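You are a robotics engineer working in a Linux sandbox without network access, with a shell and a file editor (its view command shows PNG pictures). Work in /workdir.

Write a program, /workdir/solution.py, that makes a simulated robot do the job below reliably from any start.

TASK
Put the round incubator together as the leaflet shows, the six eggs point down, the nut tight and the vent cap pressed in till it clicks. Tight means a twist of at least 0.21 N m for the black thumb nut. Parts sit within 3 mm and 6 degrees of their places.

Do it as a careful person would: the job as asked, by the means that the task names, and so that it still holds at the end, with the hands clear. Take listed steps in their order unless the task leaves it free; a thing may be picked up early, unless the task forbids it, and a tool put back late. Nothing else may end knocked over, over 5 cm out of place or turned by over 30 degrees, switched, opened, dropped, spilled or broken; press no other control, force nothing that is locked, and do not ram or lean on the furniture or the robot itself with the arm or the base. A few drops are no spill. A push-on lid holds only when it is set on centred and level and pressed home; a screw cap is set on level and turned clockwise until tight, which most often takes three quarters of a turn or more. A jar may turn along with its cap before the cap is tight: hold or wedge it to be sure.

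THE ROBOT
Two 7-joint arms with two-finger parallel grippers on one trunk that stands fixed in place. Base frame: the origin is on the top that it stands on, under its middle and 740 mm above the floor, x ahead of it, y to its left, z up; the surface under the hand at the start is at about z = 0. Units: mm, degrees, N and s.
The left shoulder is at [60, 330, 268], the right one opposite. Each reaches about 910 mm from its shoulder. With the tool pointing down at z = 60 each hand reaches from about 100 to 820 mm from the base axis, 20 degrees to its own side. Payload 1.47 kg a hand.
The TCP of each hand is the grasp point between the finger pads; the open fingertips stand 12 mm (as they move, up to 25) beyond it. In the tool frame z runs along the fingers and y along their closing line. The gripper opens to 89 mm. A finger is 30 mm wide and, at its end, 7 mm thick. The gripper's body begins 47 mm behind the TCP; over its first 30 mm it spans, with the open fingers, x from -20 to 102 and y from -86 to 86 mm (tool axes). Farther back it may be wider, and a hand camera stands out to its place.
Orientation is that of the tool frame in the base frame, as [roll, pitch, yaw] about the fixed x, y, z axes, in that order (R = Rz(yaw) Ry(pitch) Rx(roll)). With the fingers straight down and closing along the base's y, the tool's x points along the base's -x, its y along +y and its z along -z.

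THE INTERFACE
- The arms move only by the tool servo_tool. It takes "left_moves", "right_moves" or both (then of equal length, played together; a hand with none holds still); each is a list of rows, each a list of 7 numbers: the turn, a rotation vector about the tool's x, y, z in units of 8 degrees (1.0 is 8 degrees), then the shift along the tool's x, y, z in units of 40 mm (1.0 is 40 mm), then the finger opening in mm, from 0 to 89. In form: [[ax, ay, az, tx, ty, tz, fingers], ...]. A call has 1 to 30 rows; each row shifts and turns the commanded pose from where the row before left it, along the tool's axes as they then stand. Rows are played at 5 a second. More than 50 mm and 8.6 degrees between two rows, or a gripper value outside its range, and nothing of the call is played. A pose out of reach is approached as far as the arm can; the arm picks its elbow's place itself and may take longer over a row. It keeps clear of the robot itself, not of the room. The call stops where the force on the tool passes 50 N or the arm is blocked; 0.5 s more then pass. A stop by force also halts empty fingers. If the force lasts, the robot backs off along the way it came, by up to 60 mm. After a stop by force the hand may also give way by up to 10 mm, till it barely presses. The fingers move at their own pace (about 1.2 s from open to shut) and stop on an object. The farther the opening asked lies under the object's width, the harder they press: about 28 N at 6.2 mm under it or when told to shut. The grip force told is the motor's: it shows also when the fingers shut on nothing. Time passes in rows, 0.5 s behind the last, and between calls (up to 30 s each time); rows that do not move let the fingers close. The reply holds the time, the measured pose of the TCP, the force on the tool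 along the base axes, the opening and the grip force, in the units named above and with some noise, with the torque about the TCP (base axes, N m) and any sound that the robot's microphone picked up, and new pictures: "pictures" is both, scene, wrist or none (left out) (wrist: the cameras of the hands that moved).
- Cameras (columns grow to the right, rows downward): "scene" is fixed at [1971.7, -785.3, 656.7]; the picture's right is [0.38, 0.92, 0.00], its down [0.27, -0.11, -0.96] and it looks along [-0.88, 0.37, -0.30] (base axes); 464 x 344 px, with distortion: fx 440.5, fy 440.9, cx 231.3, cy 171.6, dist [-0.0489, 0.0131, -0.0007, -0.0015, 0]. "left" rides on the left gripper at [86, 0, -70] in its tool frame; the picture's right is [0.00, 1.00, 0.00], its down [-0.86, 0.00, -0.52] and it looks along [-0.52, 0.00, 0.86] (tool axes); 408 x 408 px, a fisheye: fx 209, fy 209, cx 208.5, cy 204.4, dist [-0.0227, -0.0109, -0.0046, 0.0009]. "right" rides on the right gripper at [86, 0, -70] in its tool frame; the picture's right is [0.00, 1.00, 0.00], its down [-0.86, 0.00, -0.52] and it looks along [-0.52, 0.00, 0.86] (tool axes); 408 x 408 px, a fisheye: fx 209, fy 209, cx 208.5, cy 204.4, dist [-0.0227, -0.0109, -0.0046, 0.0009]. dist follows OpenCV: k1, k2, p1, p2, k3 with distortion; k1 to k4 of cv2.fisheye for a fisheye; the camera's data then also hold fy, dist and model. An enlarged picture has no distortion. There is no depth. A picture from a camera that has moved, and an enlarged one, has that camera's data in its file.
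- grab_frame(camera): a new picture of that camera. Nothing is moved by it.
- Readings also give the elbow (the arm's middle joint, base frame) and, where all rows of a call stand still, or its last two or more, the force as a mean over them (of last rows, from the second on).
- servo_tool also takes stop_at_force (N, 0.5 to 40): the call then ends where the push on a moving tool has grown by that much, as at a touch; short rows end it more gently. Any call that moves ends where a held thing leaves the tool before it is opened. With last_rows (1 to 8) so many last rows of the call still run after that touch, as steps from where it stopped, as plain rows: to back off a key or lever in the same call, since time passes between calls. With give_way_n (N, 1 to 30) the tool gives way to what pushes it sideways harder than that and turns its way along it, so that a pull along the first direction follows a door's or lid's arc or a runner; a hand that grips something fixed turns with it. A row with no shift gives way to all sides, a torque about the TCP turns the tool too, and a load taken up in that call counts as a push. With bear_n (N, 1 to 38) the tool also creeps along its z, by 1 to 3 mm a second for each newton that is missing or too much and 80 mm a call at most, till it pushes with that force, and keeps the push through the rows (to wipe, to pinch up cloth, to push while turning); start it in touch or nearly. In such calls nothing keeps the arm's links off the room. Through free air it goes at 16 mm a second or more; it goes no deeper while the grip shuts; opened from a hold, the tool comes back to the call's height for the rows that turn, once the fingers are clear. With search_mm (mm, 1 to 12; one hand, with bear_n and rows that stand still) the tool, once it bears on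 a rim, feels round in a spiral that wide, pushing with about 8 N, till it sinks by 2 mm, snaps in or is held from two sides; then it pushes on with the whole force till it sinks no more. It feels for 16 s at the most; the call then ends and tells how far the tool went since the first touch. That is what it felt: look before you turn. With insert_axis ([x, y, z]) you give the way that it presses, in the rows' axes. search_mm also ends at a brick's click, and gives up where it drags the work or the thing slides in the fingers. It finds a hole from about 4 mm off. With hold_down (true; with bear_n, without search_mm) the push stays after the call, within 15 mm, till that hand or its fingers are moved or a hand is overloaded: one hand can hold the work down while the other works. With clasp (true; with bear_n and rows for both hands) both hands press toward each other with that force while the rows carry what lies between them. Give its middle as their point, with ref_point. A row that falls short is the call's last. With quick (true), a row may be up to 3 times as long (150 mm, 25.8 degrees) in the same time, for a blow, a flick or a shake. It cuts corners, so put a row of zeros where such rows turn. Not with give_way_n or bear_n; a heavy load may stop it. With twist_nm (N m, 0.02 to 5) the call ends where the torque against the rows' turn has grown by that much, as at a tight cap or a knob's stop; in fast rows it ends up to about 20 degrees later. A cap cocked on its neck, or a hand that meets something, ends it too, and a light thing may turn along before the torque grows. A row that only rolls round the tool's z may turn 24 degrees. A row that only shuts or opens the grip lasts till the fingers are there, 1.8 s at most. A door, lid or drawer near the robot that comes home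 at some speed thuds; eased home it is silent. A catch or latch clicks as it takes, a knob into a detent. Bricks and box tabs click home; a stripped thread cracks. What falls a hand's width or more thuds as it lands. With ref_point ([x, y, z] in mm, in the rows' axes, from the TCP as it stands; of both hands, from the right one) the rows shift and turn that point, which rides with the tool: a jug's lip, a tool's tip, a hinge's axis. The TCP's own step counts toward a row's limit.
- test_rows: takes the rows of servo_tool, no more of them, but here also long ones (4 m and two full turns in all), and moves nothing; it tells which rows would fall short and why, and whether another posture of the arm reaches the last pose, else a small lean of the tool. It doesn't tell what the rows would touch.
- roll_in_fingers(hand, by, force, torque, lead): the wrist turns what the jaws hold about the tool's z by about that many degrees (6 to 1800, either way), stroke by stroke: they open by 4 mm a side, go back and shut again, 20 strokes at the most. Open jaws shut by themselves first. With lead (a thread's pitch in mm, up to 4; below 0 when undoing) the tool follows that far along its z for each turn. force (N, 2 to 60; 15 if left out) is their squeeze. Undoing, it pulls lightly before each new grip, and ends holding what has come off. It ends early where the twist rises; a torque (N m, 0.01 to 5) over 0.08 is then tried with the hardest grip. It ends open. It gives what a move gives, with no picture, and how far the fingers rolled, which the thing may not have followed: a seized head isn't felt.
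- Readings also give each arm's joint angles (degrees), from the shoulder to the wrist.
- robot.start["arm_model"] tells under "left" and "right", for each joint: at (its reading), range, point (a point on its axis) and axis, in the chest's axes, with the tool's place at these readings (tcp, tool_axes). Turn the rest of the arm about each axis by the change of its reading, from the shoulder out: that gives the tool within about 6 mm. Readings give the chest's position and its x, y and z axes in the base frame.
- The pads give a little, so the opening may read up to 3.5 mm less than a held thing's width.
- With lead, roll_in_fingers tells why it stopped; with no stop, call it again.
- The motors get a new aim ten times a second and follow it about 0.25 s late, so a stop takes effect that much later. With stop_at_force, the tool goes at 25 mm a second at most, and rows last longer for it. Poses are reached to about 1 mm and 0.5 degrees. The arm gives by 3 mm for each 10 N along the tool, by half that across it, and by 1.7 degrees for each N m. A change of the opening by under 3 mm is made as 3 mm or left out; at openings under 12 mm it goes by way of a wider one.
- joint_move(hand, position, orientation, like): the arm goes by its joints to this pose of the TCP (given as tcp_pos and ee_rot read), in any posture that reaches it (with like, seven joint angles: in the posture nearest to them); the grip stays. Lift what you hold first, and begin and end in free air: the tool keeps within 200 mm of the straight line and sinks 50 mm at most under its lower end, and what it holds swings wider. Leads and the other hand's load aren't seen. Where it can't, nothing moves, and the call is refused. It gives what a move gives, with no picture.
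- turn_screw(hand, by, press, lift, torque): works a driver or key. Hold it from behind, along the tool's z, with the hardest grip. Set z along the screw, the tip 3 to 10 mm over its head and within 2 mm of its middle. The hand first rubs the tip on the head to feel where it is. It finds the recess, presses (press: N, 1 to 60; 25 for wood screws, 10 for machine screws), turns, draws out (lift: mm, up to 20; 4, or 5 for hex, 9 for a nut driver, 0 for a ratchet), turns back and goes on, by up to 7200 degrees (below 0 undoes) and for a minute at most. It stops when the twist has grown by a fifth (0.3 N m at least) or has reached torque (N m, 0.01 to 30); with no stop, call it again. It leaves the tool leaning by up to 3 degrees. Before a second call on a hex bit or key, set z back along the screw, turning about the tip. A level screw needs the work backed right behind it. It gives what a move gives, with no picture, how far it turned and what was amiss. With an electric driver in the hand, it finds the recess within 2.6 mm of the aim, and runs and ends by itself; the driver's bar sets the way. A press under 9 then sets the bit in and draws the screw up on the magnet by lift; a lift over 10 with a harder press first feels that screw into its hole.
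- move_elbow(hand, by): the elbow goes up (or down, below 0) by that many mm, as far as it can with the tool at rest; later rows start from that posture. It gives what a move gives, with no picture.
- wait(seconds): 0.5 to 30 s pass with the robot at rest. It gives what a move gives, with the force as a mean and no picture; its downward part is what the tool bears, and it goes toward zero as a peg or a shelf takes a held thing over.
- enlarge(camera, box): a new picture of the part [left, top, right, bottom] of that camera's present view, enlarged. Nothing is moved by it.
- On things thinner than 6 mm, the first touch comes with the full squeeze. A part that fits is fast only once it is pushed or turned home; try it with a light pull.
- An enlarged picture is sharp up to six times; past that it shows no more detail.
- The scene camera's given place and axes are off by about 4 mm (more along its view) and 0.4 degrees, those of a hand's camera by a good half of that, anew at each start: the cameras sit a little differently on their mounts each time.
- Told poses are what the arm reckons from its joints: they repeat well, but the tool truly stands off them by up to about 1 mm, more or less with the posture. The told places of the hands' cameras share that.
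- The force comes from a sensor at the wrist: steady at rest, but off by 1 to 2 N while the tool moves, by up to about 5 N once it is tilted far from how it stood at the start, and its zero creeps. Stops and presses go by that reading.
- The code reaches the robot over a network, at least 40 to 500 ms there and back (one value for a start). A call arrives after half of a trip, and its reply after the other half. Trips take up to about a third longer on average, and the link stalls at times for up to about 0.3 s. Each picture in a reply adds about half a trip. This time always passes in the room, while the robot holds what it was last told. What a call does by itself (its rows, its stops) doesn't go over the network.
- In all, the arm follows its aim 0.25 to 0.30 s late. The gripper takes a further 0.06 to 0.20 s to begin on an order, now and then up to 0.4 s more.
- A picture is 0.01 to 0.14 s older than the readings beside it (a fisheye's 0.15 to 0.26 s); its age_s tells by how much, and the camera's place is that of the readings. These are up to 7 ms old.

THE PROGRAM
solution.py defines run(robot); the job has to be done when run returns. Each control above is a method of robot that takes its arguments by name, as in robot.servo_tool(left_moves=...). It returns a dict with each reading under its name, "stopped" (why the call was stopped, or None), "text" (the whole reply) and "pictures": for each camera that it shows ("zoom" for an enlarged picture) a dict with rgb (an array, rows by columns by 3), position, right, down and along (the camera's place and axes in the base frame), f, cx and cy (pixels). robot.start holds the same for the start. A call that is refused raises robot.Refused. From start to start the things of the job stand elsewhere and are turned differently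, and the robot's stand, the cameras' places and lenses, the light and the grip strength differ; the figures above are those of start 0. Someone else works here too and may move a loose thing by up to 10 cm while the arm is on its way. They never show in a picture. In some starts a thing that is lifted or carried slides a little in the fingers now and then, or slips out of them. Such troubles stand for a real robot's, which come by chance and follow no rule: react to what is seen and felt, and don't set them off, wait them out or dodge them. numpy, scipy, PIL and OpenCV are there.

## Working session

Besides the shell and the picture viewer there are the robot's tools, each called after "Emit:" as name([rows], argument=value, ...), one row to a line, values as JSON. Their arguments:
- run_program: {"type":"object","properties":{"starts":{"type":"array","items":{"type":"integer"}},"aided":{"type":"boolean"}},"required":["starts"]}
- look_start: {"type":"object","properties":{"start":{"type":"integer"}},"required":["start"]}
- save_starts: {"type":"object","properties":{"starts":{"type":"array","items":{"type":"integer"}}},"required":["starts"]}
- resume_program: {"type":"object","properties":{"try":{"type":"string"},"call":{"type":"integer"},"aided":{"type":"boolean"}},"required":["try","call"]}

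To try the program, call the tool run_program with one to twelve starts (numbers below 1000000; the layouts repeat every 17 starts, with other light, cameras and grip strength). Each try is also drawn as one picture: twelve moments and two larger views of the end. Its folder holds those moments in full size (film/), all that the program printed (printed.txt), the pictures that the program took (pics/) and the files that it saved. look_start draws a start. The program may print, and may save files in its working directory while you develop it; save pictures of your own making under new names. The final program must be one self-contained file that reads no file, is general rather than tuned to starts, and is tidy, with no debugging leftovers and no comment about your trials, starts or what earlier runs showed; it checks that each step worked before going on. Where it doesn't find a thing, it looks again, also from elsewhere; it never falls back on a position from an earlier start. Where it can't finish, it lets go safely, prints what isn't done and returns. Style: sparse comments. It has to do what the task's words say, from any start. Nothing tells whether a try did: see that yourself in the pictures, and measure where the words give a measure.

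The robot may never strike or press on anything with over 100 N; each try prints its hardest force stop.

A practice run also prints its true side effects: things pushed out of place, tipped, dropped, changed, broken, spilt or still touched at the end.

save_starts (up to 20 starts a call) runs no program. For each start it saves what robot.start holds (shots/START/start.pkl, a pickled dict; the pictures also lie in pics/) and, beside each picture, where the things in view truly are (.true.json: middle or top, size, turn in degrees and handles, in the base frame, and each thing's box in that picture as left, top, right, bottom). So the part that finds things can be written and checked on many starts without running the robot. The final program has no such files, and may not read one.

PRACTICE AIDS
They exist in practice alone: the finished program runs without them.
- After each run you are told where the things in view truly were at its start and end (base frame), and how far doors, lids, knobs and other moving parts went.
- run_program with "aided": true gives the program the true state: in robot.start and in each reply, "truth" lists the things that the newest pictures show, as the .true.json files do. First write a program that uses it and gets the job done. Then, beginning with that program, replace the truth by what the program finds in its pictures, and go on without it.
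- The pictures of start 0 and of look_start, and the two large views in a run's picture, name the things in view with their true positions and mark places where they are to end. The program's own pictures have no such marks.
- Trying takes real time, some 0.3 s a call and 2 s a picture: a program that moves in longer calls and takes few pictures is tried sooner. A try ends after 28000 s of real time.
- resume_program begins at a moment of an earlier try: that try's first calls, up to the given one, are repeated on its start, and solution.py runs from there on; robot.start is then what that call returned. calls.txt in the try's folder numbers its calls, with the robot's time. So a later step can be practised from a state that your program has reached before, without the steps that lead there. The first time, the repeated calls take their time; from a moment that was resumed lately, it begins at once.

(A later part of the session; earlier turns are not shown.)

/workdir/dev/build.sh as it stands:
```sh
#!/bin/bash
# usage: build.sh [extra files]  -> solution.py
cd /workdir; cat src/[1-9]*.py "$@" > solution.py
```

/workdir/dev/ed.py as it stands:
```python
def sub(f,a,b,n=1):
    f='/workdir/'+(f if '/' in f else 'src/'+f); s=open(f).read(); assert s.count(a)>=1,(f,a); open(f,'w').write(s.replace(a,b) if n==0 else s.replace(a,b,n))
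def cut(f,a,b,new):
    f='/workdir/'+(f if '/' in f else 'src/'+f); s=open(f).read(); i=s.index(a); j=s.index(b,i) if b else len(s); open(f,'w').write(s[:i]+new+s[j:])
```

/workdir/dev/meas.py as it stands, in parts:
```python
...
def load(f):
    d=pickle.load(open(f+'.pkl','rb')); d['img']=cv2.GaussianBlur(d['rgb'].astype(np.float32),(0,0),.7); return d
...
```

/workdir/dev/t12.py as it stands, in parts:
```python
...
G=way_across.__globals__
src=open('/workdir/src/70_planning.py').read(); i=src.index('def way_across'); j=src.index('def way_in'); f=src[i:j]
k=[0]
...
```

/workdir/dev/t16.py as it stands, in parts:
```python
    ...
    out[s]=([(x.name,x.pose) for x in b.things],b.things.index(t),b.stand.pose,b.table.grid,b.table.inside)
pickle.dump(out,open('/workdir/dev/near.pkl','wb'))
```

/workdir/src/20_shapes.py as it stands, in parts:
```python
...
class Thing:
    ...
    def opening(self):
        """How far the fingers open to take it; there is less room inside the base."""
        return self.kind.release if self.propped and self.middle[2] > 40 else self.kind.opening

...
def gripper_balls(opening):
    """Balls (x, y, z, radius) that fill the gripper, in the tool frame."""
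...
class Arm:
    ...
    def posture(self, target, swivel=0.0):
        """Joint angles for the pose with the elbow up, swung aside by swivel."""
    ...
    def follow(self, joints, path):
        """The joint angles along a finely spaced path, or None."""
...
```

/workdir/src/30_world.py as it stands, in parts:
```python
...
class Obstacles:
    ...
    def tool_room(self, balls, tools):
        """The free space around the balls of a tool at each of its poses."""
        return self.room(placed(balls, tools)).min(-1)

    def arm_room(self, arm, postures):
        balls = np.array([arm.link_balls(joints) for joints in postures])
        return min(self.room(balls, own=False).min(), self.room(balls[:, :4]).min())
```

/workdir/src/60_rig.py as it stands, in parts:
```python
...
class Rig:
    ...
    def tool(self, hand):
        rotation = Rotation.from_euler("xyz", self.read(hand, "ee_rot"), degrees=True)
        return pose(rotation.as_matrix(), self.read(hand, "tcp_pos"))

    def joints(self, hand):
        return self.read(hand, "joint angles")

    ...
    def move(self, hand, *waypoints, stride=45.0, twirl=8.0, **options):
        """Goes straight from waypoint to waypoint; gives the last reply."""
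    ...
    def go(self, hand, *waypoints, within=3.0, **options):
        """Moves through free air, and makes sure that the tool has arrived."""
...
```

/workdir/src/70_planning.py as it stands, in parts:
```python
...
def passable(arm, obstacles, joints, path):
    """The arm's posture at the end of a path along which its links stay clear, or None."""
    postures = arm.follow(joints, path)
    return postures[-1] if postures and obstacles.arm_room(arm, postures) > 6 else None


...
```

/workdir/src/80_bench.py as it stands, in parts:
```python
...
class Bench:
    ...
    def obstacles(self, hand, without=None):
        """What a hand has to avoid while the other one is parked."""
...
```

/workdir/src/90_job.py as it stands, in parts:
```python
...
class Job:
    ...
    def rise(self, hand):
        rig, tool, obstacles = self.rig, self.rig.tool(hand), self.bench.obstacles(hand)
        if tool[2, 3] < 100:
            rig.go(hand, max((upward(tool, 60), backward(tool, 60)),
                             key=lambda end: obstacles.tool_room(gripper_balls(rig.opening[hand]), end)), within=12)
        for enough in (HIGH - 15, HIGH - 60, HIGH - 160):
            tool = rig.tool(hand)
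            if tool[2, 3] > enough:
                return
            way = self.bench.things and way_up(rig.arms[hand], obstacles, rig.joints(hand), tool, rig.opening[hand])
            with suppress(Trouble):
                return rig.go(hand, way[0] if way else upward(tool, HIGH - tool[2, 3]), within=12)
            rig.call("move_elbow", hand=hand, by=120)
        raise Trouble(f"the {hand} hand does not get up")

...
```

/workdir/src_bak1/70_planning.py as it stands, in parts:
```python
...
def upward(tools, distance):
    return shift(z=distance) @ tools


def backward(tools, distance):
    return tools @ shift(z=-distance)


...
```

View /workdir/runs/070_start1008/film.png

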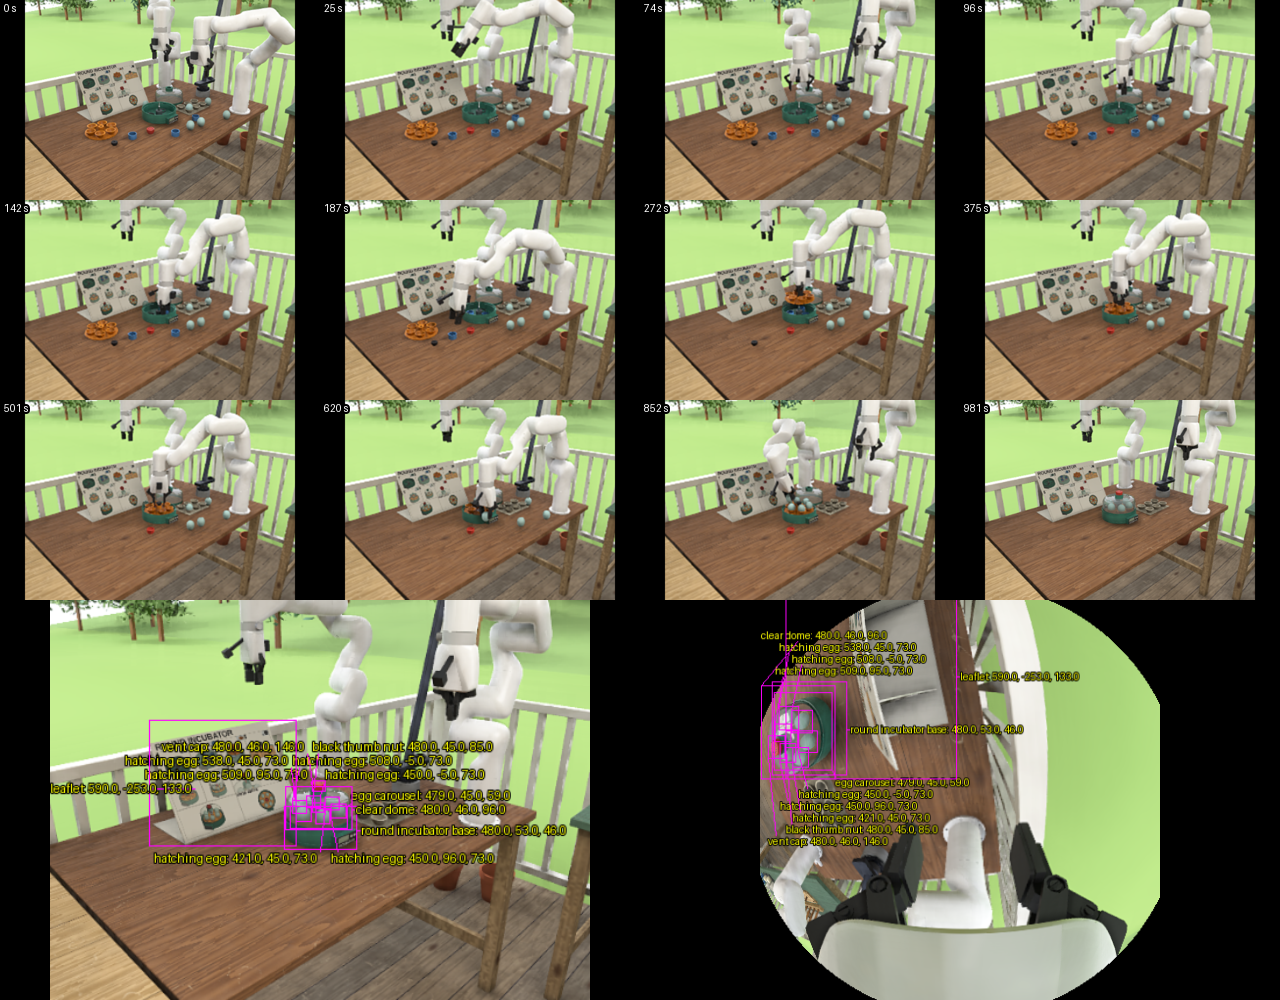

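View /workdir/runs/070_start1004/film.png

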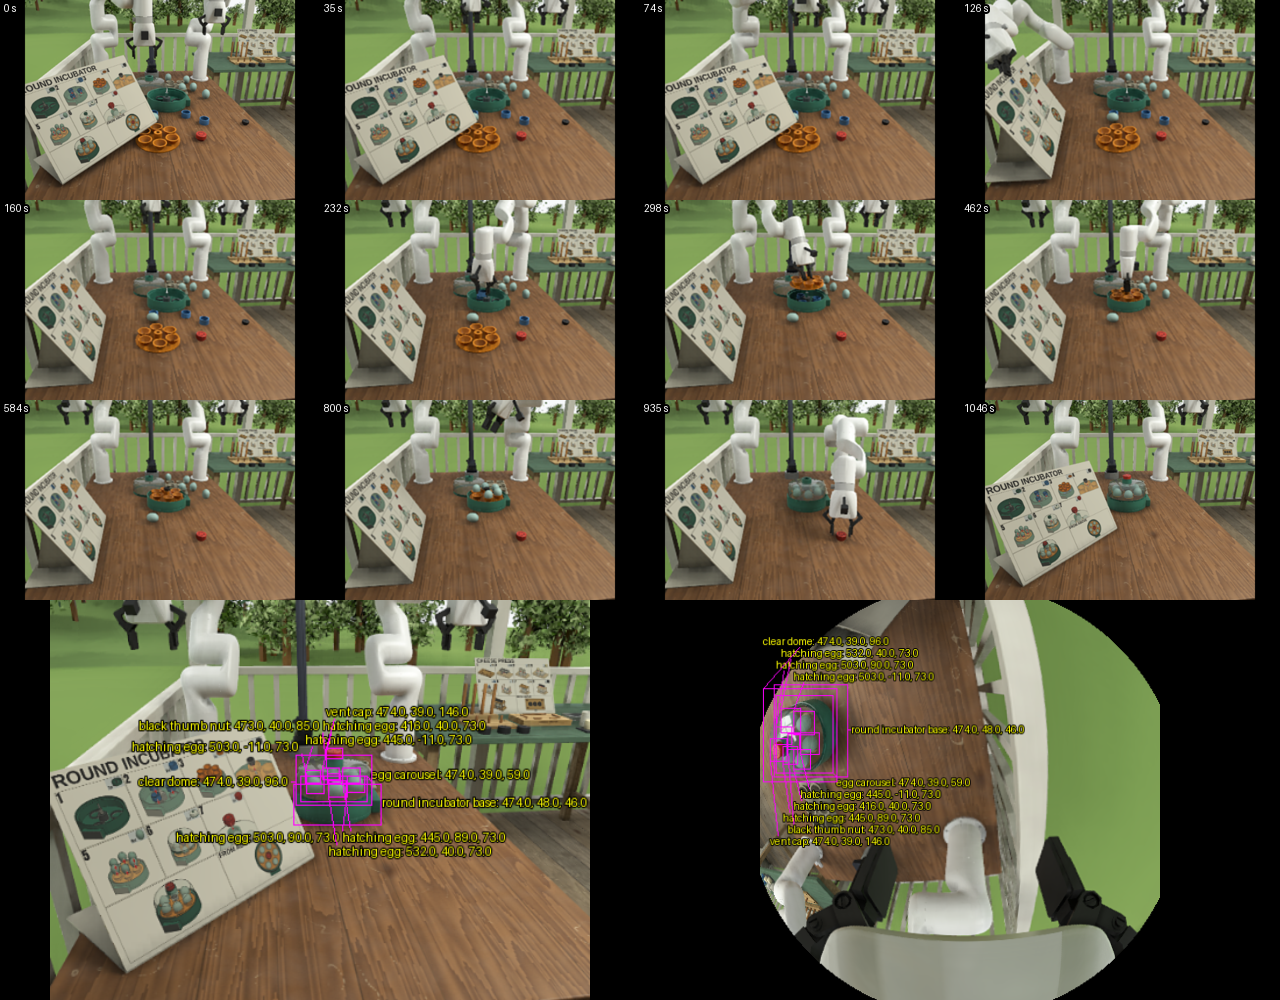

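```bash
cd /workdir; awk '{printf "%s:%s:%s  ", $1,$2,substr($4,1,6)} NR%9==0{print ""}' runs/070_start1008/calls.txt | sed -n 26,48p; cat runs/070_start1008/pics/$(ls runs/070_start1008/pics | grep json | sed -n 60p); ls runs/070_start1008/pics | grep png | tr '\n' ' '
```

```text
226:532.4:servo_  227:535.1:wait  228:537.1:servo_  229:538.8:servo_  230:539.0:grab_f  231:543.9:joint_  232:546.4:joint_  233:546.6:test_r  234:549.7:servo_  
235:549.9:enlarg  236:551.3:servo_  237:554.4:servo_  238:554.6:enlarg  239:556.7:servo_  240:560.4:servo_  241:560.6:enlarg  242:560.9:enlarg  243:562.4:servo_  
244:564.3:servo_  245:565.5:servo_  246:566.6:servo_  247:567.7:servo_  248:569.9:servo_  249:571.3:servo_  250:572.8:servo_  251:573.0:enlarg  252:576.3:servo_  
253:578.1:joint_  254:580.7:joint_  255:580.9:test_r  256:584.0:servo_  257:584.2:enlarg  258:585.6:servo_  259:588.5:servo_  260:588.7:enlarg  261:590.9:servo_  
262:593.2:servo_  263:593.5:enlarg  264:597.9:servo_  265:598.1:enlarg  266:598.4:enlarg  267:599.9:servo_  268:601.8:servo_  269:603.0:servo_  270:605.2:servo_  
271:606.3:servo_  272:607.6:servo_  273:607.8:enlarg  274:608.8:test_r  275:610.9:servo_  276:611.0:enlarg  277:612.4:servo_  278:615.3:servo_  279:615.5:enlarg  
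280:617.5:servo_  281:620.2:servo_  282:620.5:enlarg  283:625.5:servo_  284:625.7:enlarg  285:626.0:enlarg  286:627.5:servo_  287:629.4:servo_  288:630.5:servo_  
289:631.7:servo_  290:632.8:servo_  291:635.0:servo_  292:636.2:servo_  293:637.5:servo_  294:637.7:enlarg  295:640.9:servo_  296:643.4:joint_  297:643.6:test_r  
298:646.7:servo_  299:646.9:enlarg  300:648.2:servo_  301:651.4:servo_  302:651.6:enlarg  303:653.8:servo_  304:657.7:servo_  305:657.9:enlarg  306:661.7:servo_  
307:661.9:enlarg  308:662.3:enlarg  309:663.7:servo_  310:665.5:servo_  311:666.6:servo_  312:667.7:servo_  313:668.9:servo_  314:671.1:servo_  315:672.2:servo_  
316:673.6:servo_  317:673.8:enlarg  318:677.9:servo_  319:680.1:joint_  320:680.3:test_r  321:682.6:servo_  322:682.9:enlarg  323:684.2:servo_  324:687.3:servo_  
325:687.5:enlarg  326:689.7:servo_  327:694.7:servo_  328:695.8:servo_  329:696.0:enlarg  330:700.4:servo_  331:700.6:enlarg  332:701.1:enlarg  333:702.5:servo_  
334:704.5:servo_  335:705.6:servo_  336:706.7:servo_  337:707.9:servo_  338:709.9:servo_  339:711.0:servo_  340:712.3:servo_  341:712.5:enlarg  342:715.5:servo_  
343:718.7:joint_  344:718.9:test_r  345:721.0:servo_  346:721.2:enlarg  347:723.6:servo_  348:727.7:joint_  349:727.9:test_r  350:729.8:servo_  351:730.0:grab_f  
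352:730.4:enlarg  353:730.7:test_r  354:734.4:servo_  355:734.6:grab_f  356:735.0:enlarg  357:735.3:test_r  358:739.0:servo_  359:739.2:grab_f  360:739.6:enlarg  
361:740.8:test_r  362:743.1:servo_  363:743.3:enlarg  364:744.8:servo_  365:747.8:servo_  366:748.0:enlarg  367:750.0:servo_  368:753.7:servo_  369:753.9:enlarg  
370:754.3:enlarg  371:755.7:servo_  372:757.4:servo_  373:758.6:servo_  374:759.7:servo_  375:760.8:servo_  376:763.1:servo_  377:764.5:servo_  378:765.8:servo_  
379:766.0:enlarg  380:769.9:servo_  381:771.8:joint_  382:772.0:test_r  383:774.3:servo_  384:774.5:enlarg  385:775.9:servo_  386:779.0:servo_  387:779.2:enlarg  
388:781.4:servo_  389:788.1:servo_  390:790.3:servo_  391:790.5:enlarg  392:791.7:servo_  393:795.2:servo_  394:796.5:servo_  395:799.2:wait  396:800.2:servo_  
397:801.7:servo_  398:803.1:servo_  399:804.6:servo_  400:806.1:servo_  401:807.5:servo_  402:809.0:servo_  403:810.6:servo_  404:812.1:servo_  405:813.6:servo_  
406:815.1:servo_  407:816.6:servo_  408:818.2:servo_  409:819.7:servo_  410:821.3:servo_  411:822.8:servo_  412:824.4:servo_  413:825.9:servo_  414:827.5:servo_  
415:828.6:move_e  416:831.3:servo_  417:833.5:joint_  418:836.9:joint_  419:837.1:test_r  420:839.4:servo_  421:839.6:enlarg  422:841.7:servo_  423:844.9:servo_  
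424:845.1:enlarg  425:847.3:servo_  426:852.4:servo_  427:852.6:enlarg  428:853.0:enlarg  429:857.9:servo_  430:858.1:enlarg  431:858.5:enlarg  432:859.9:servo_  
{"position": [509.2, 55.1, 201.0], "right": [0.7104, -0.7038, -0.0017], "down": [-0.6024, -0.6094, 0.5155], "along": [-0.3637, -0.3653, -0.8569], "f": 458.7, "cx": 200.7, "cy": 80.5, "age_s": 0.199}000_left.png 000_right.png 000_scene.png 009_left.png 012_left.png 016_left.png 019_left.png 023_left.png 026_left.png 031_right.png 035_right.png 038_right.png 042_right.png 045_right.png 049_right.png 054_right.png 055_zoom.png 059_right.png 060_zoom.png 063_right.png 064_zoom.png 073_left.png 074_zoom.png 077_left.png 078_zoom.png 082_left.png 083_zoom.png 089_zoom.png 093_zoom.png 097_zoom.png 098_zoom.png 109_zoom.png 113_zoom.png 116_zoom.png 120_zoom.png 121_zoom.png 131_zoom.png 137_zoom.png 140_zoom.png 144_zoom.png 145_zoom.png 155_zoom.png 161_zoom.png 164_zoom.png 168_zoom.png 180_zoom.png 183_zoom.png 187_zoom.png 188_zoom.png 197_zoom.png 203_zoom.png 206_zoom.png 210_zoom.png 211_zoom.png 218_zoom.png 221_zoom.png 267_left.png 272_zoom.png 275_zoom.png 279_zoom.png 280_zoom.png 289_zoom.png 295_zoom.png 299_zoom.png 302_zoom.png 304_zoom.png 305_zoom.png 312_zoom.png 315_zoom.png 318_zoom.png 322_zoom.png 324_zoom.png 325_zoom.png 334_zoom.png 339_zoom.png 342_zoom.png 346_zoom.png 348_zoom.png 349_zoom.png 358_zoom.png 363_zoom.png 366_zoom.png 371_zoom.png 373_zoom.png 374_zoom.png 383_zoom.png 388_zoom.png 394_left.png 395_zoom.png 398_left.png 399_zoom.png 402_left.png 403_zoom.png 406_zoom.png 409_zoom.png 412_zoom.png 413_zoom.png 422_zoom.png 428_zoom.png 431_zoom.png 435_zoom.png 466_zoom.png 469_zoom.png 473_zoom.png 474_zoom.png 476_zoom.png 477_zoom.png 486_zoom.png 491_right.png 492_zoom.png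 495_right.png 496_zoom.png 499_right.png 500_zoom.png 506_zoom.png 509_zoom.png 512_zoom.png 513_zoom.png 522_zoom.png 528_zoom.png 531_zoom.png 535_zoom.png 536_zoom.png 545_zoom.png 548_zoom.png 
```

```bash
cd /workdir; awk '{printf "%s:%s:%s  ", $1,$2,substr($4,1,6)} NR%9==0{print ""}' runs/070_start1006/calls.txt | sed -n 26,48p; ls runs/070_start1006/pics | grep png | tr '\n' ' '
```

```text
226:593.6:servo_  227:595.1:servo_  228:596.7:servo_  229:598.3:servo_  230:599.9:servo_  231:601.5:servo_  232:603.1:servo_  233:604.7:servo_  234:606.5:servo_  
235:608.1:servo_  236:609.7:servo_  237:611.3:servo_  238:612.9:servo_  239:614.5:servo_  240:616.3:servo_  241:617.8:servo_  242:619.2:servo_  243:622.1:wait  
244:624.3:servo_  245:626.3:servo_  246:626.7:grab_f  247:631.0:joint_  248:631.4:test_r  249:634.0:servo_  250:634.4:enlarg  251:636.1:servo_  252:639.5:servo_  
253:639.9:enlarg  254:642.7:servo_  255:644.3:servo_  256:644.7:enlarg  257:648.8:servo_  258:650.4:servo_  259:653.3:wait  260:655.9:servo_  261:657.7:servo_  
262:660.6:joint_  263:663.2:joint_  264:663.6:test_r  265:666.2:servo_  266:666.6:enlarg  267:668.4:servo_  268:671.6:servo_  269:672.0:enlarg  270:674.4:servo_  
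271:676.8:servo_  272:677.2:enlarg  273:682.4:servo_  274:682.8:enlarg  275:683.5:enlarg  276:685.4:servo_  277:687.6:servo_  278:689.0:servo_  279:690.4:servo_  
280:691.8:servo_  281:694.1:servo_  282:695.6:servo_  283:697.1:servo_  284:697.6:enlarg  285:699.2:test_r  286:701.2:servo_  287:701.6:enlarg  288:703.3:servo_  
289:706.5:servo_  290:706.9:enlarg  291:709.5:servo_  292:713.2:servo_  293:713.7:enlarg  294:719.3:servo_  295:719.7:enlarg  296:720.3:enlarg  297:722.1:servo_  
298:724.3:servo_  299:725.7:servo_  300:727.1:servo_  301:729.6:servo_  302:731.2:servo_  303:732.7:servo_  304:733.2:enlarg  305:737.1:servo_  306:739.2:joint_  
307:739.6:test_r  308:742.2:servo_  309:742.6:enlarg  310:744.3:servo_  311:747.5:servo_  312:747.9:enlarg  313:750.5:servo_  314:753.3:servo_  315:753.7:enlarg  
316:758.2:servo_  317:758.7:enlarg  318:759.3:enlarg  319:761.2:servo_  320:763.3:servo_  321:764.7:servo_  322:766.1:servo_  323:767.5:servo_  324:769.9:servo_  
325:771.5:servo_  326:773.1:servo_  327:773.5:enlarg  328:777.7:servo_  329:779.8:joint_  330:780.2:test_r  331:782.8:servo_  332:783.2:enlarg  333:784.9:servo_  
334:788.2:servo_  335:788.7:enlarg  336:791.3:servo_  337:797.1:servo_  338:797.5:enlarg  339:802.0:servo_  340:802.5:enlarg  341:803.1:enlarg  342:805.3:servo_  
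343:805.8:enlarg  344:806.4:enlarg  345:808.2:servo_  346:810.2:servo_  347:811.6:servo_  348:813.0:servo_  349:815.5:servo_  350:817.0:servo_  351:818.6:servo_  
352:819.0:enlarg  353:823.3:servo_  354:827.1:joint_  355:827.5:test_r  356:830.1:servo_  357:830.6:enlarg  358:832.2:servo_  359:835.6:servo_  360:836.1:enlarg  
361:838.7:servo_  362:840.5:servo_  363:842.1:servo_  364:845.0:wait  365:846.6:servo_  366:849.0:servo_  367:850.8:servo_  368:851.2:grab_f  369:857.3:joint_  
370:857.8:test_r  371:860.1:servo_  372:860.5:grab_f  373:861.2:enlarg  374:864.0:servo_  375:867.5:joint_  376:867.9:test_r  377:870.1:servo_  378:870.5:grab_f  
379:871.1:enlarg  380:871.9:test_r  381:875.8:servo_  382:876.2:grab_f  383:876.9:enlarg  384:886.0:servo_  385:892.6:joint_  386:893.0:test_r  387:895.6:servo_  
388:896.1:enlarg  389:897.9:servo_  390:901.2:servo_  391:901.6:enlarg  392:904.5:servo_  393:910.3:servo_  394:910.7:enlarg  395:915.9:servo_  396:916.3:enlarg  
397:917.0:enlarg  398:918.8:servo_  399:920.8:servo_  400:922.1:servo_  401:923.5:servo_  402:924.9:servo_  403:927.4:servo_  404:928.8:servo_  405:930.3:servo_  
406:930.8:enlarg  407:931.5:test_r  408:934.5:servo_  409:934.9:grab_f  410:935.5:enlarg  411:936.1:test_r  412:940.1:servo_  413:940.5:grab_f  414:941.2:enlarg  
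415:942.0:test_r  416:946.0:servo_  417:946.4:grab_f  418:947.0:enlarg  419:954.1:servo_  420:957.4:joint_  421:960.0:joint_  422:960.5:test_r  423:962.7:servo_  
424:963.1:enlarg  425:964.7:servo_  426:967.9:servo_  427:968.3:enlarg  428:970.8:servo_  429:975.5:servo_  430:976.0:enlarg  431:976.6:enlarg  432:978.4:servo_  
000_left.png 000_right.png 000_scene.png 009_left.png 013_left.png 017_left.png 020_left.png 024_left.png 028_left.png 032_right.png 036_right.png 040_right.png 043_right.png 047_right.png 051_right.png 056_right.png 057_zoom.png 061_right.png 062_zoom.png 066_right.png 067_zoom.png 075_left.png 076_zoom.png 080_left.png 081_zoom.png 085_left.png 086_zoom.png 092_zoom.png 096_zoom.png 102_left.png 107_left.png 108_zoom.png 112_left.png 113_zoom.png 116_left.png 117_zoom.png 121_zoom.png 124_zoom.png 128_zoom.png 129_zoom.png 139_zoom.png 145_zoom.png 149_zoom.png 152_zoom.png 153_zoom.png 163_zoom.png 169_zoom.png 172_zoom.png 177_zoom.png 178_zoom.png 188_zoom.png 194_zoom.png 197_zoom.png 201_zoom.png 202_zoom.png 204_zoom.png 215_zoom.png 221_zoom.png 225_zoom.png 228_zoom.png 229_zoom.png 241_zoom.png 244_zoom.png 289_right.png 293_zoom.png 296_zoom.png 299_zoom.png 310_zoom.png 313_zoom.png 316_zoom.png 318_zoom.png 319_zoom.png 329_zoom.png 332_zoom.png 335_zoom.png 338_zoom.png 340_zoom.png 342_zoom.png 350_zoom.png 355_zoom.png 358_zoom.png 361_zoom.png 364_zoom.png 365_zoom.png 374_zoom.png 379_zoom.png 382_zoom.png 385_zoom.png 388_zoom.png 389_zoom.png 391_zoom.png 392_zoom.png 400_zoom.png 405_zoom.png 408_zoom.png 417_left.png 421_left.png 422_zoom.png 427_left.png 428_zoom.png 431_left.png 432_zoom.png 438_zoom.png 441_zoom.png 444_zoom.png 446_zoom.png 447_zoom.png 456_zoom.png 459_left.png 460_zoom.png 464_left.png 465_zoom.png 468_left.png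 469_zoom.png 475_zoom.png 478_zoom.png 481_zoom.png 482_zoom.png 492_zoom.png 497_zoom.png 500_zoom.png 503_zoom.png 504_zoom.png 513_zoom.png 516_zoom.png 
```

View /workdir/runs/070_start1006/film.png

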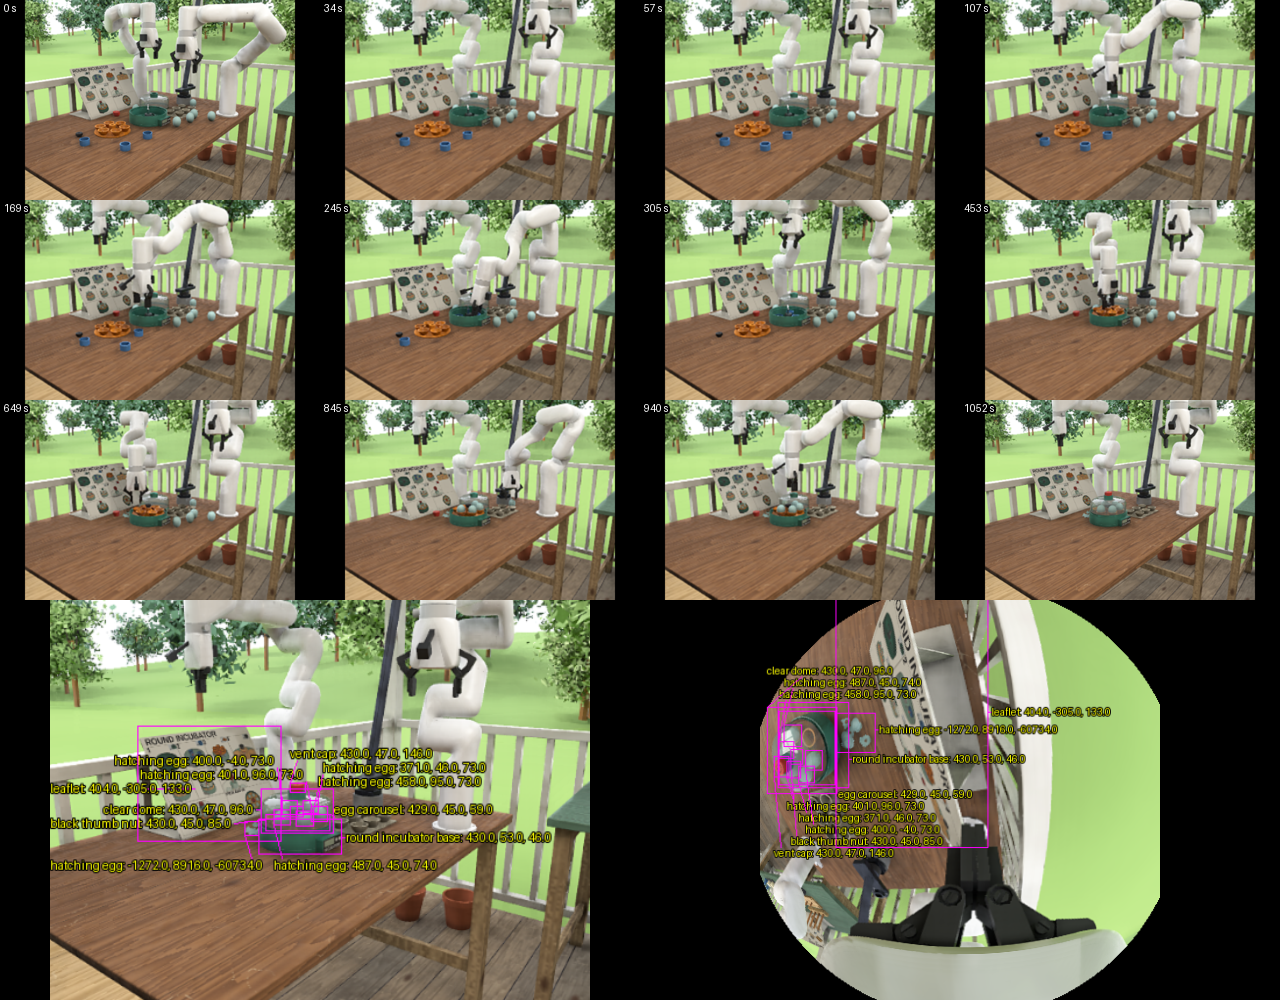

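```bash
cd /workdir; python - <<'E'
import cv2,numpy as np
fs=['070_start1006/pics/057_zoom','070_start1006/pics/062_zoom','070_start1006/pics/067_zoom','070_start1006/pics/075_left','070_start1006/pics/080_left','070_start1006/pics/085_left']
I=[cv2.resize(cv2.imread(f'runs/{f}.png'),(520,520),interpolation=cv2.INTER_CUBIC) for f in fs]
cv2.imwrite('/tmp/v.png',np.vstack([np.hstack(I[:3]),np.hstack(I[3:])]))
E
```

```text
(no output)
```

View /tmp/v.png

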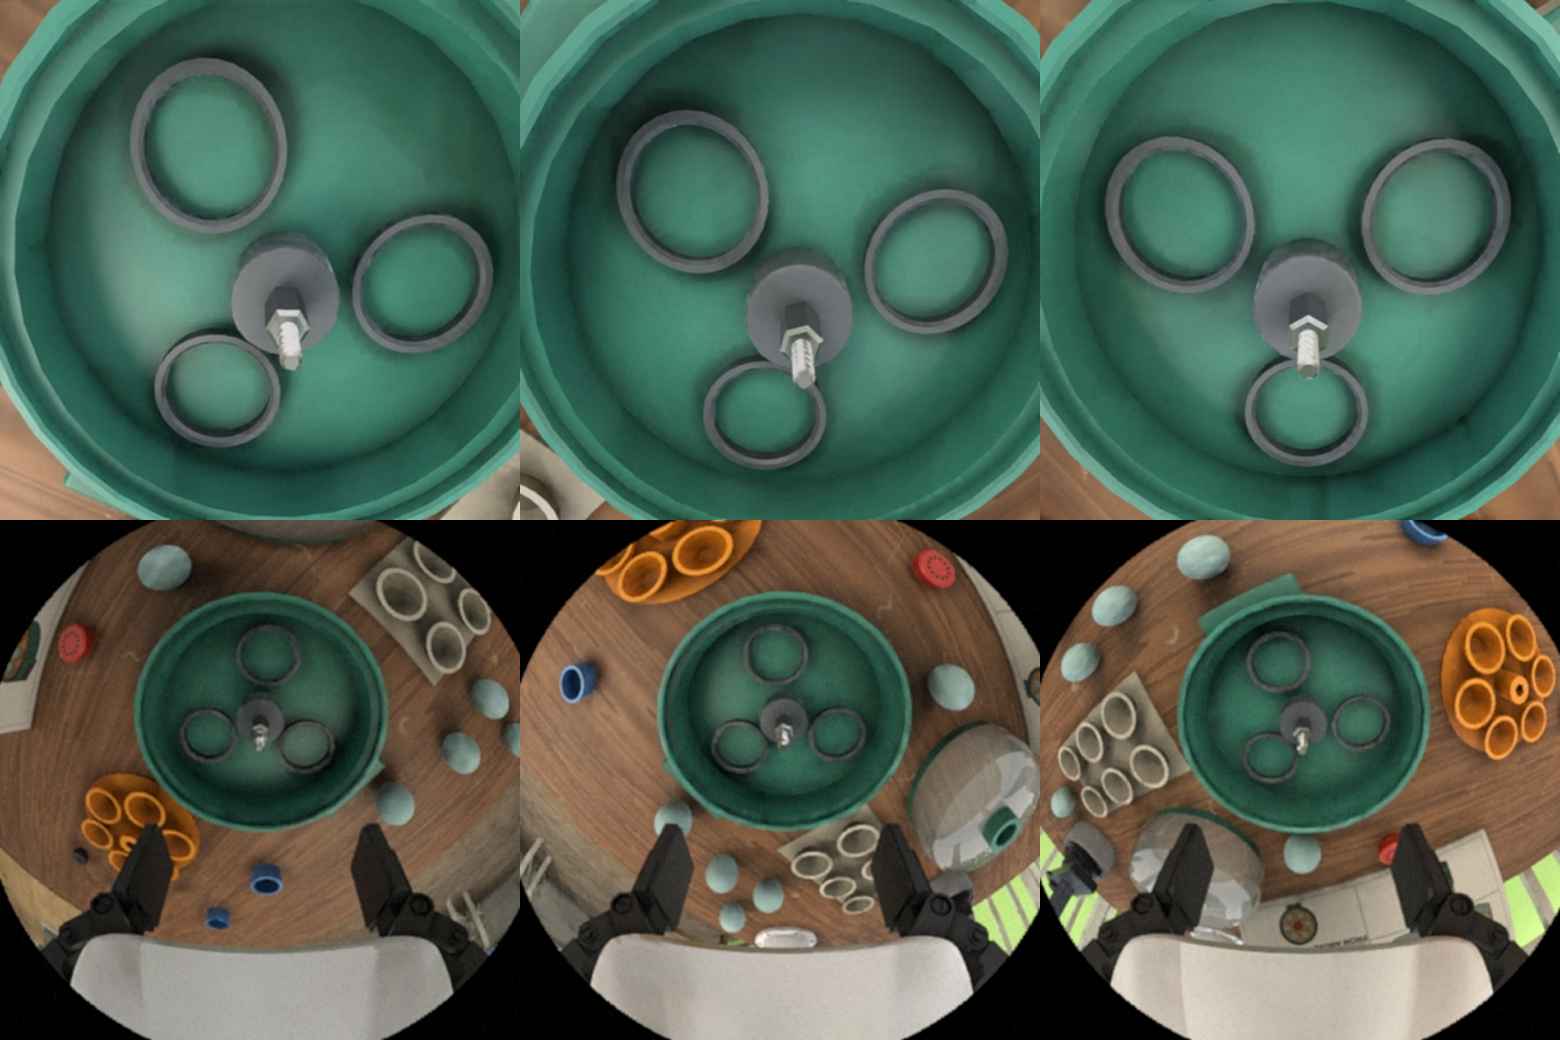

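```bash
cd /workdir; cp solution.py /tmp/final_070.py; cp -r src src_bak10; cat > dev/e27.py <<'E'

def run(robot):
    np.set_printoptions(precision=1, suppress=True, linewidth=200)
    st=robot.start
    print(st['text'][:1500])
    print({k:v for k,v in st.items() if k.startswith('left')})
    print([(t['name'],t['centre'],t['tilt']) for t in st.get('truth',[])])
    print(st.get('arm_model',{}).get('left',{}).get('range'))
    for row in ([0,0,0,0,0,-1,36],[0,0,0,1,0,0,36],[0,0,0,-1,0,0,36],[0,0,0,0,1,0,36],[0,0,0,0,-1,0,36]):
        print(row, robot.test_rows(left_moves=[row])['text'][:400])
E
dev/build.sh dev/e27.py
```

```text
(no output)
```

Emit:
resume_program(try="070_start1008", call=392, aided=true)

```text
start 1008: the program ran to its end; ended at 793 s after 5 calls; force stops 0; side effects: ri hatch2 is still touched; picture: runs/071_start1008/film.png
truly, at the start (base frame, mm): round incubator base middle [480.0, 53.0, 46.0], turned -180.0 degrees; water pot middle [357.0, 218.0, 13.0], turned -73.0 degrees; water pot middle [572.0, 261.0, 13.0], turned -156.0 degrees; water pot middle [746.0, 133.0, 13.0], turned 8.0 degrees; egg carousel middle [823.0, -28.0, 17.0], turned -67.0 degrees; hatching egg middle [459.0, -96.0, 27.0], turned 11.0 degrees; hatching egg middle [475.0, 278.0, 27.0], turned -92.0 degrees; hatching egg middle [224.0, 338.0, 27.0], turned 115.0 degrees; hatching egg middle [306.0, 129.0, 31.0], turned -179.0 degrees; hatching egg middle [131.0, 141.0, 27.0], turned 84.0 degrees; hatching egg middle [403.0, 292.0, 27.0], turned 27.0 degrees; clear dome middle [250.0, -95.0, 48.0], turned 172.0 degrees; black thumb nut middle [848.0, 125.0, 9.0], turned 61.0 degrees; vent cap middle [647.0, 156.0, 13.0],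 turned 19.0 degrees; hatching egg holder middle [240.0, 95.0, 13.0], turned -179.0 degrees; leaflet middle [590.0, -253.0, 133.0], turned 180.0 degrees
truly, at the end (base frame, mm): round incubator base middle [480.0, 53.0, 46.0], turned 180.0 degrees; water pot middle [480.0, 97.0, 27.0], turned -133.0 degrees; water pot middle [524.0, 19.0, 27.0], turned -171.0 degrees; water pot middle [435.0, 19.0, 27.0], turned 38.0 degrees; egg carousel middle [479.0, 45.0, 59.0], turned -60.0 degrees; hatching egg middle [450.0, -5.0, 73.0], turned -4.0 degrees; hatching egg middle [509.0, 95.0, 73.0], turned -77.0 degrees; hatching egg middle [614.0, 13.0, 67.0], turned 128.0 degrees; hatching egg middle [450.0, 96.0, 73.0], turned -179.0 degrees; hatching egg middle [421.0, 45.0, 73.0], turned -33.0 degrees; hatching egg middle [538.0, 45.0, 73.0], turned -3.0 degrees; clear dome middle [250.0, -95.0, 48.0], turned 172.0 degrees; black thumb nut middle [480.0, 45.0, 85.0], turned 30.0 degrees; vent cap middle [647.0, 156.0, 13.0], turned 19.0 degrees; leaflet middle [590.0, -253.0, 133.0], turned 180.0 degrees; hatching egg holder middle [236.0, 95.0, 13.0], turned -179.0 degrees
 0.1]
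right_ft_torque: [-0.02, -0.05, -0.01]
right_gripper_width: 50.7
right_grip_force: 0.0
right_joint angles: [-9.5, -30.4, -0.3, 116.7, -0.1, 93.6, 0.2]
right_elbow: [-41.0, -313.0, 547.0]
left joints allow a turn about the tool's z of: [220.0, -140.0]
chest position: [-0.0, 0.0, 267.9]
chest axes: [[1.0, 0.0, 0.0], [0.0, 1.0, 0.0], [0.0, 0.0, 1.0]]
{'left_tcp_pos': [616.2, 12.9, 87.6], 'left_ee_rot': [179.6, 24.0, 12.2], 'left_wrist_force': [-0.1, 0.3, -0.5], 'left_ft_torque': [-0.07, -0.04, 0.02], 'left_gripper_width': 41.7, 'left_grip_force': 16.0, 'left_joint angles': [23.2, 75.2, 3.9, 20.3, 11.1, 103.5, 37.9], 'left_elbow': [330.9, 210.0, 292.0], 'left hand out of reach, approached as far as the arm can': 'row 1 (row 1: the arm is stretched; short by 4.0 mm and 1.0 degrees)', "left joints allow a turn about the tool's z of": [220.0, -140.0]}
[('round incubator base', [480.0, 53.0, 46.0], 0), ('water pot', [480.0, 97.0, 27.0], 0), ('water pot', [524.0, 19.0, 27.0], 0), ('water pot', [435.0, 19.0, 27.0], 0), ('egg carousel', [479.0, 45.0, 59.0], 0), ('hatching egg', [450.0, -5.0, 73.0], 0), ('hatching egg', [509.0, 95.0, 73.0], 0), ('hatching egg', [614.0, 13.0, 67.0], 1), ('hatching egg', [450.0, 96.0, 73.0], 0), ('hatching egg', [421.0, 45.0, 73.0], 0), ('hatching egg', [538.0, 45.0, 73.0], 0), ('clear dome', [250.0, -95.0, 48.0], 0), ('black thumb nut', [480.0, 45.0, 85.0], 0), ('vent cap', [647.0, 156.0, 13.0], 0), ('leaflet', [590.0, -253.0, 133.0], 0), ('hatching egg holder', [236.0, 95.0, 13.0], 0)]
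[[-175.0, 175.0], [-116.0, 118.0], [-175.0, 175.0], [-3.0, 181.0], [-175.0, 175.0], [-95.0, 178.0], [-175.0, 175.0]]
[0, 0, 0, 0, 0, -1, 36] left hand would fall short: row 1 (row 1: the arm is stretched; short by 37.0 mm and 0.0 degrees; no clear posture reaches the last pose from here; it does with the tool turned by [-7.0, -12.0, 4.0] degrees about the base axes)
[0, 0, 0, 1, 0, 0, 36] left hand would fall short: row 1 (row 1: the arm is stretched; short by 38.0 mm and 0.0 degrees; no clear posture reaches the last pose from here; it does with the tool turned by [6.0, -29.0, 0.0] degrees about the base axes)
[0, 0, 0, -1, 0, 0, 36] every row is in reach
[0, 0, 0, 0, 1, 0, 36] left hand would fall short: row 1 (row 1: the arm is stretched; short by 38.0 mm and 0.0 degrees; no clear posture reaches the last pose from here; it does with the tool turned by [6.0, -29.0, 0.0] degrees about the base axes)
[0, 0, 0, 0, -1, 0, 36] every row is in reach
```

```bash
cd /workdir; cat > dev/a36.py <<'E'
import glob,pickle,numpy as np
for d in sorted(glob.glob('/workdir/runs/06[2357]_*')):
    m=[]
    for f in sorted(glob.glob(d+'/p[0-9]*.pkl'))[12:]:
        v=pickle.load(open(f,'rb')); s=v['state']; h=v['hand']
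        m.append((s[h+'_joint angles'][3],f[-8:-4],s[h+'_tcp_pos']))
    print(d[-12:],[(a,n,[round(x) for x in p]) for a,n,p in sorted(m)[:3]])
E
python dev/a36.py; cat dev/t30.py | head -60; ls dev
```

```text
062_start195 [(85.0, '0118', [457, 17, 125]), (87.5, '0108', [459, 15, 96]), (87.5, '0109', [459, 15, 96])]
062_start197 [(51.6, '0210', [878, 96, 29]), (62.2, '0407', [641, 12, 73]), (75.6, '0284', [495, 49, 400])]
062_start201 [(37.6, '0370', [580, -96, 80]), (62.1, '0124', [615, 277, 400]), (70.2, '0413', [849, 110, 33])]
062_start203 [(91.0, '0070', [322, -202, 168]), (91.0, '0071', [322, -202, 168]), (91.7, '0062', [355, -183, 167])]
062_start204 [(67.6, '0347', [798, -113, 49]), (79.0, '0344', [772, -120, 117]), (79.0, '0367', [634, 78, 176])]
062_start215 [(38.3, '0121', [898, 187, 29]), (40.3, '0512', [860, 26, 32]), (63.5, '0100', [829, 217, 35])]
063_start308 [(48.6, '0981', [838, 137, 38]), (57.7, '0119', [697, 91, 153]), (57.7, '0120', [697, 91, 153])]
063_start309 [(31.4, '1337', [633, -39, 400]), (51.3, '1211', [579, -77, 401]), (60.0, '1476', [619, -50, 160])]
063_start310 [(60.7, '0358', [563, -84, 400]), (63.1, '0999', [720, -198, 153]), (63.1, '1000', [720, -198, 153])]
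063_start319 [(42.7, '0208', [858, -11, 31]), (78.2, '0205', [795, -26, 75]), (84.9, '0223', [641, -96, 110])]
065_start222 [(57.4, '0190', [792, -38, 47]), (58.6, '0464', [630, -36, 161]), (58.6, '0465', [630, -36, 161])]
065_start223 [(46.7, '0462', [841, 138, 38]), (48.2, '0179', [557, 298, 97]), (63.5, '0148', [695, -92, 399])]
065_start224 [(59.0, '0117', [791, 42, 104]), (64.4, '0125', [820, 30, 33]), (66.8, '0228', [782, -62, 34])]
065_start225 [(64.8, '0119', [864, 164, 32]), (68.0, '0100', [792, 95, 36]), (75.4, '0178', [658, 72, 105])]
065_start226 [(39.8, '0178', [843, 124, 34]), (50.7, '0140', [814, -23, 43]), (63.4, '0175', [813, 135, 102])]
065_start227 [(42.2, '0198', [888, 192, 29]), (72.5, '0195', [826, 206, 66]), (76.9, '0441', [212, 295, 117])]
067_start195 [(46.3, '0373', [448, -108, 400]), (57.2, '0552', [825, -137, 49]), (71.8, '0549', [796, -143, 118])]
067_start197 [(51.6, '0170', [878, 95, 29]), (52.7, '0386', [604, 115, 93]), (54.3, '0469', [845, 217, 38])]
067_start228 [(43.6, '0395', [839, 12, 31]), (72.6, '0119', [758, 38, 36]), (72.6, '0392', [782, 43, 68])]
067_start230 [(52.9, '0358', [827, -114, 49]), (67.7, '0355', [799, -119, 118]), (73.7, '0292', [710, -264, 123])]
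067_start234 [(42.2, '0122', [858, -10, 31]), (47.2, '0422', [856, 218, 38]), (48.7, '0364', [638, -7, 64])]
067_start236 [(34.5, '0122', [863, -28, 29]), (55.2, '0450', [850, 98, 33]), (62.2, '0125', [674, 195, 56])]
# survey regression: scores of true and false candidates
from rp import *
import time,os
class FR: pass
def truths(R,ns):
    L=[]
    for n in ns[::-1]:
        for t in R.truth(n):
            if t['name'] in SHORT and not any(u['name']==t['name'] and norm(np.subtract(u['centre'],t['centre']))<15 for u in L): L.append(t)
    return L
for d in sys.argv[1:]:
    d=os.path.basename(d.rstrip('/'))
    try: R=Run(d)
    except Exception as e: print(d,'skip',e); continue
    if len(R.nums)<12: continue
    P=[R.pic(n) for n in R.nums[:12]]
    if not all(p.wide for p in P): continue
    for e in R.eyes.values(): e.mount=np.zeros(6)
    TR=truths(R,R.nums[:12])
    if not TR: continue
    b=Bench(None); rec=[]
    import lib
    _sp,_ma=lib.spots,lib.match
    def spots(name,*a,**k):
        r=_sp(name,*a,**k); rec.append([name,r,[]]); return r
    def match(t,*a,**k):
        m=_ma(t,*a,**k); rec[-1][2].append((m,t.pose[:2,3].copy())); return m
    lib.spots,lib.match=spots,match; t0=time.time(); b.take_stock(P); dt=time.time()-t0; lib.spots,lib.match=_sp,_ma
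    out=[]
    for name,r,ms in rec:
        good,bad=[],[]
        for (sc,pl),(m,p) in zip(r,ms):
            ok=any(SHORT[t['name']]==name and norm(p-t['centre'][:2])<16 for t in TR)
            (good if ok else bad).append((sc+m,sc,m))
        good.sort(reverse=True); good=good[:COUNTS[name]]
        s=f"{name[:3]} {len(good)}"+('!!' if len(good)<COUNTS[name] else '')
        if good: s+=' %.2f+%.2f'%min(good)[1:]
        if bad: s+=' / %.2f+%.2f'%max(bad)[1:]+('!!' if good and max(bad)[0]>min(good)[0]-.2 else '')
        out.append(s)
    print(d,f'{dt:.0f}s',' | '.join(out),flush=True)
a1.py
a10.py
a11.py
a12.py
a13.py
a14.py
a15.py
a16.py
a17.py
a18.py
a19.py
a2.py
a20.py
a21.py
a3.py
a30.py
a31.py
a32.py
a33.py
a34.py
a35.py
a36.py
a4.py
a5.py
a6.py
a7.py
a8.py
a9.py
b1.py
b2.py
b3.py
b4.py
b5.py
b6.py
build.sh
c1.py
cfg.py
data.py
dbg.py
drop.py
dropcfg.py
dropcfg2.py
dropegg.py
e1.py
e10.py
e11.py
e12.py
e13.py
e14.py
e15.py
e16.py
e17.py
e18.py
e19.py
e2.py
e20.py
e21.py
e22.py
e23.py
e24.py
e25.py
e26.py
e27.py
e3.py
e4.py
e5.py
e6.py
e7.py
e8.py
e9.py
ed.py
explib.py
f1.py
f2.py
fin.py
g1.py
h1.py
h2.py
h3.py
h4.py
lg.sh
lib.py
lint.py
m1.py
m2.py
m3.py
m4.py
m5.py
meas.py
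mont.py
near.pkl
pics.py
rp.py
sm.sh
t1.py
t10.py
t11.py
t12.py
t13.py
t14.py
t15.py
t16.py
t17.py
t18.py
t19.py
t2.py
t20.py
t21.py
t22.py
t23.py
t24.py
t25.py
t26.py
t27.py
t28.py
t29.py
t3.py
t30.py
t31.py
t32.py
t33.py
t4.py
t5.py
t6.py
t7.py
t8.py
t9.py
x.py
```

```bash
cd /workdir; cat > /tmp/e.py <<'E'
import sys; sys.path.insert(0,'/workdir/dev')
from ed import *
sub('70_planning.py','''    """The arm's posture at the end of a path along which its links stay clear, or None."""
    postures = arm.follow(joints, path)
    return postures[-1] if postures and obstacles.arm_room(arm, postures) > 6 else None
''','''    """The arm's posture at the end of a path along which it stays clear and is not needlessly stretched, or None."""
    postures = arm.follow(joints, path)
    if not postures or min(posture[3] for posture in postures) < min(42, joints[3] - 3, postures[-1][3]):
        return None
    return postures[-1] if obstacles.arm_room(arm, postures) > 6 else None
''')
sub('90_job.py','''        if tool[2, 3] < 100:
            rig.go(hand, max((upward(tool, 60), backward(tool, 60)),
                             key=lambda end: obstacles.tool_room(gripper_balls(rig.opening[hand]), end)), within=12)
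''','''        if tool[2, 3] < 100:
            rig.move(hand, max((upward(tool, 60), backward(tool, 60)),
                               key=lambda end: obstacles.tool_room(gripper_balls(rig.opening[hand]), end)))
''')
E
python /tmp/e.py; cat > dev/e28.py <<'E'

def run(robot):
    np.set_printoptions(precision=2, suppress=True, linewidth=200)
    def do(rows):
        r=robot.servo_tool(left_moves=rows); return np.array(r['left_tcp_pos']), r['t']
    for ax in (3,4,5):
      for step in (0.5,1.1):
        for s in (1,-1):
            s*= -1 if ax==5 else 1
            row=[0]*6+[89]; row[ax]=s*step
            n=2 if ax==5 else 3
            p0=np.array(robot.wait(seconds=0.5)['left_tcp_pos'])
            a,t=do([row]*n); r=robot.wait(seconds=1); b=np.array(r['left_tcp_pos'])
            print(ax,step*s,'moved',b-p0,'residual',b-a,round(t,2),round(r['t'],2))
E
dev/build.sh dev/e28.py; grep -n "tighten" runs/067_start228/log.txt runs/067_start234/log.txt runs/067_start236/log.txt
```

```text
runs/067_start228/log.txt:75: 481.1 #208   tighten True
runs/067_start234/log.txt:85: 589.6 #232   tighten True
runs/067_start236/log.txt:84: 509.9 #233   tighten True
```

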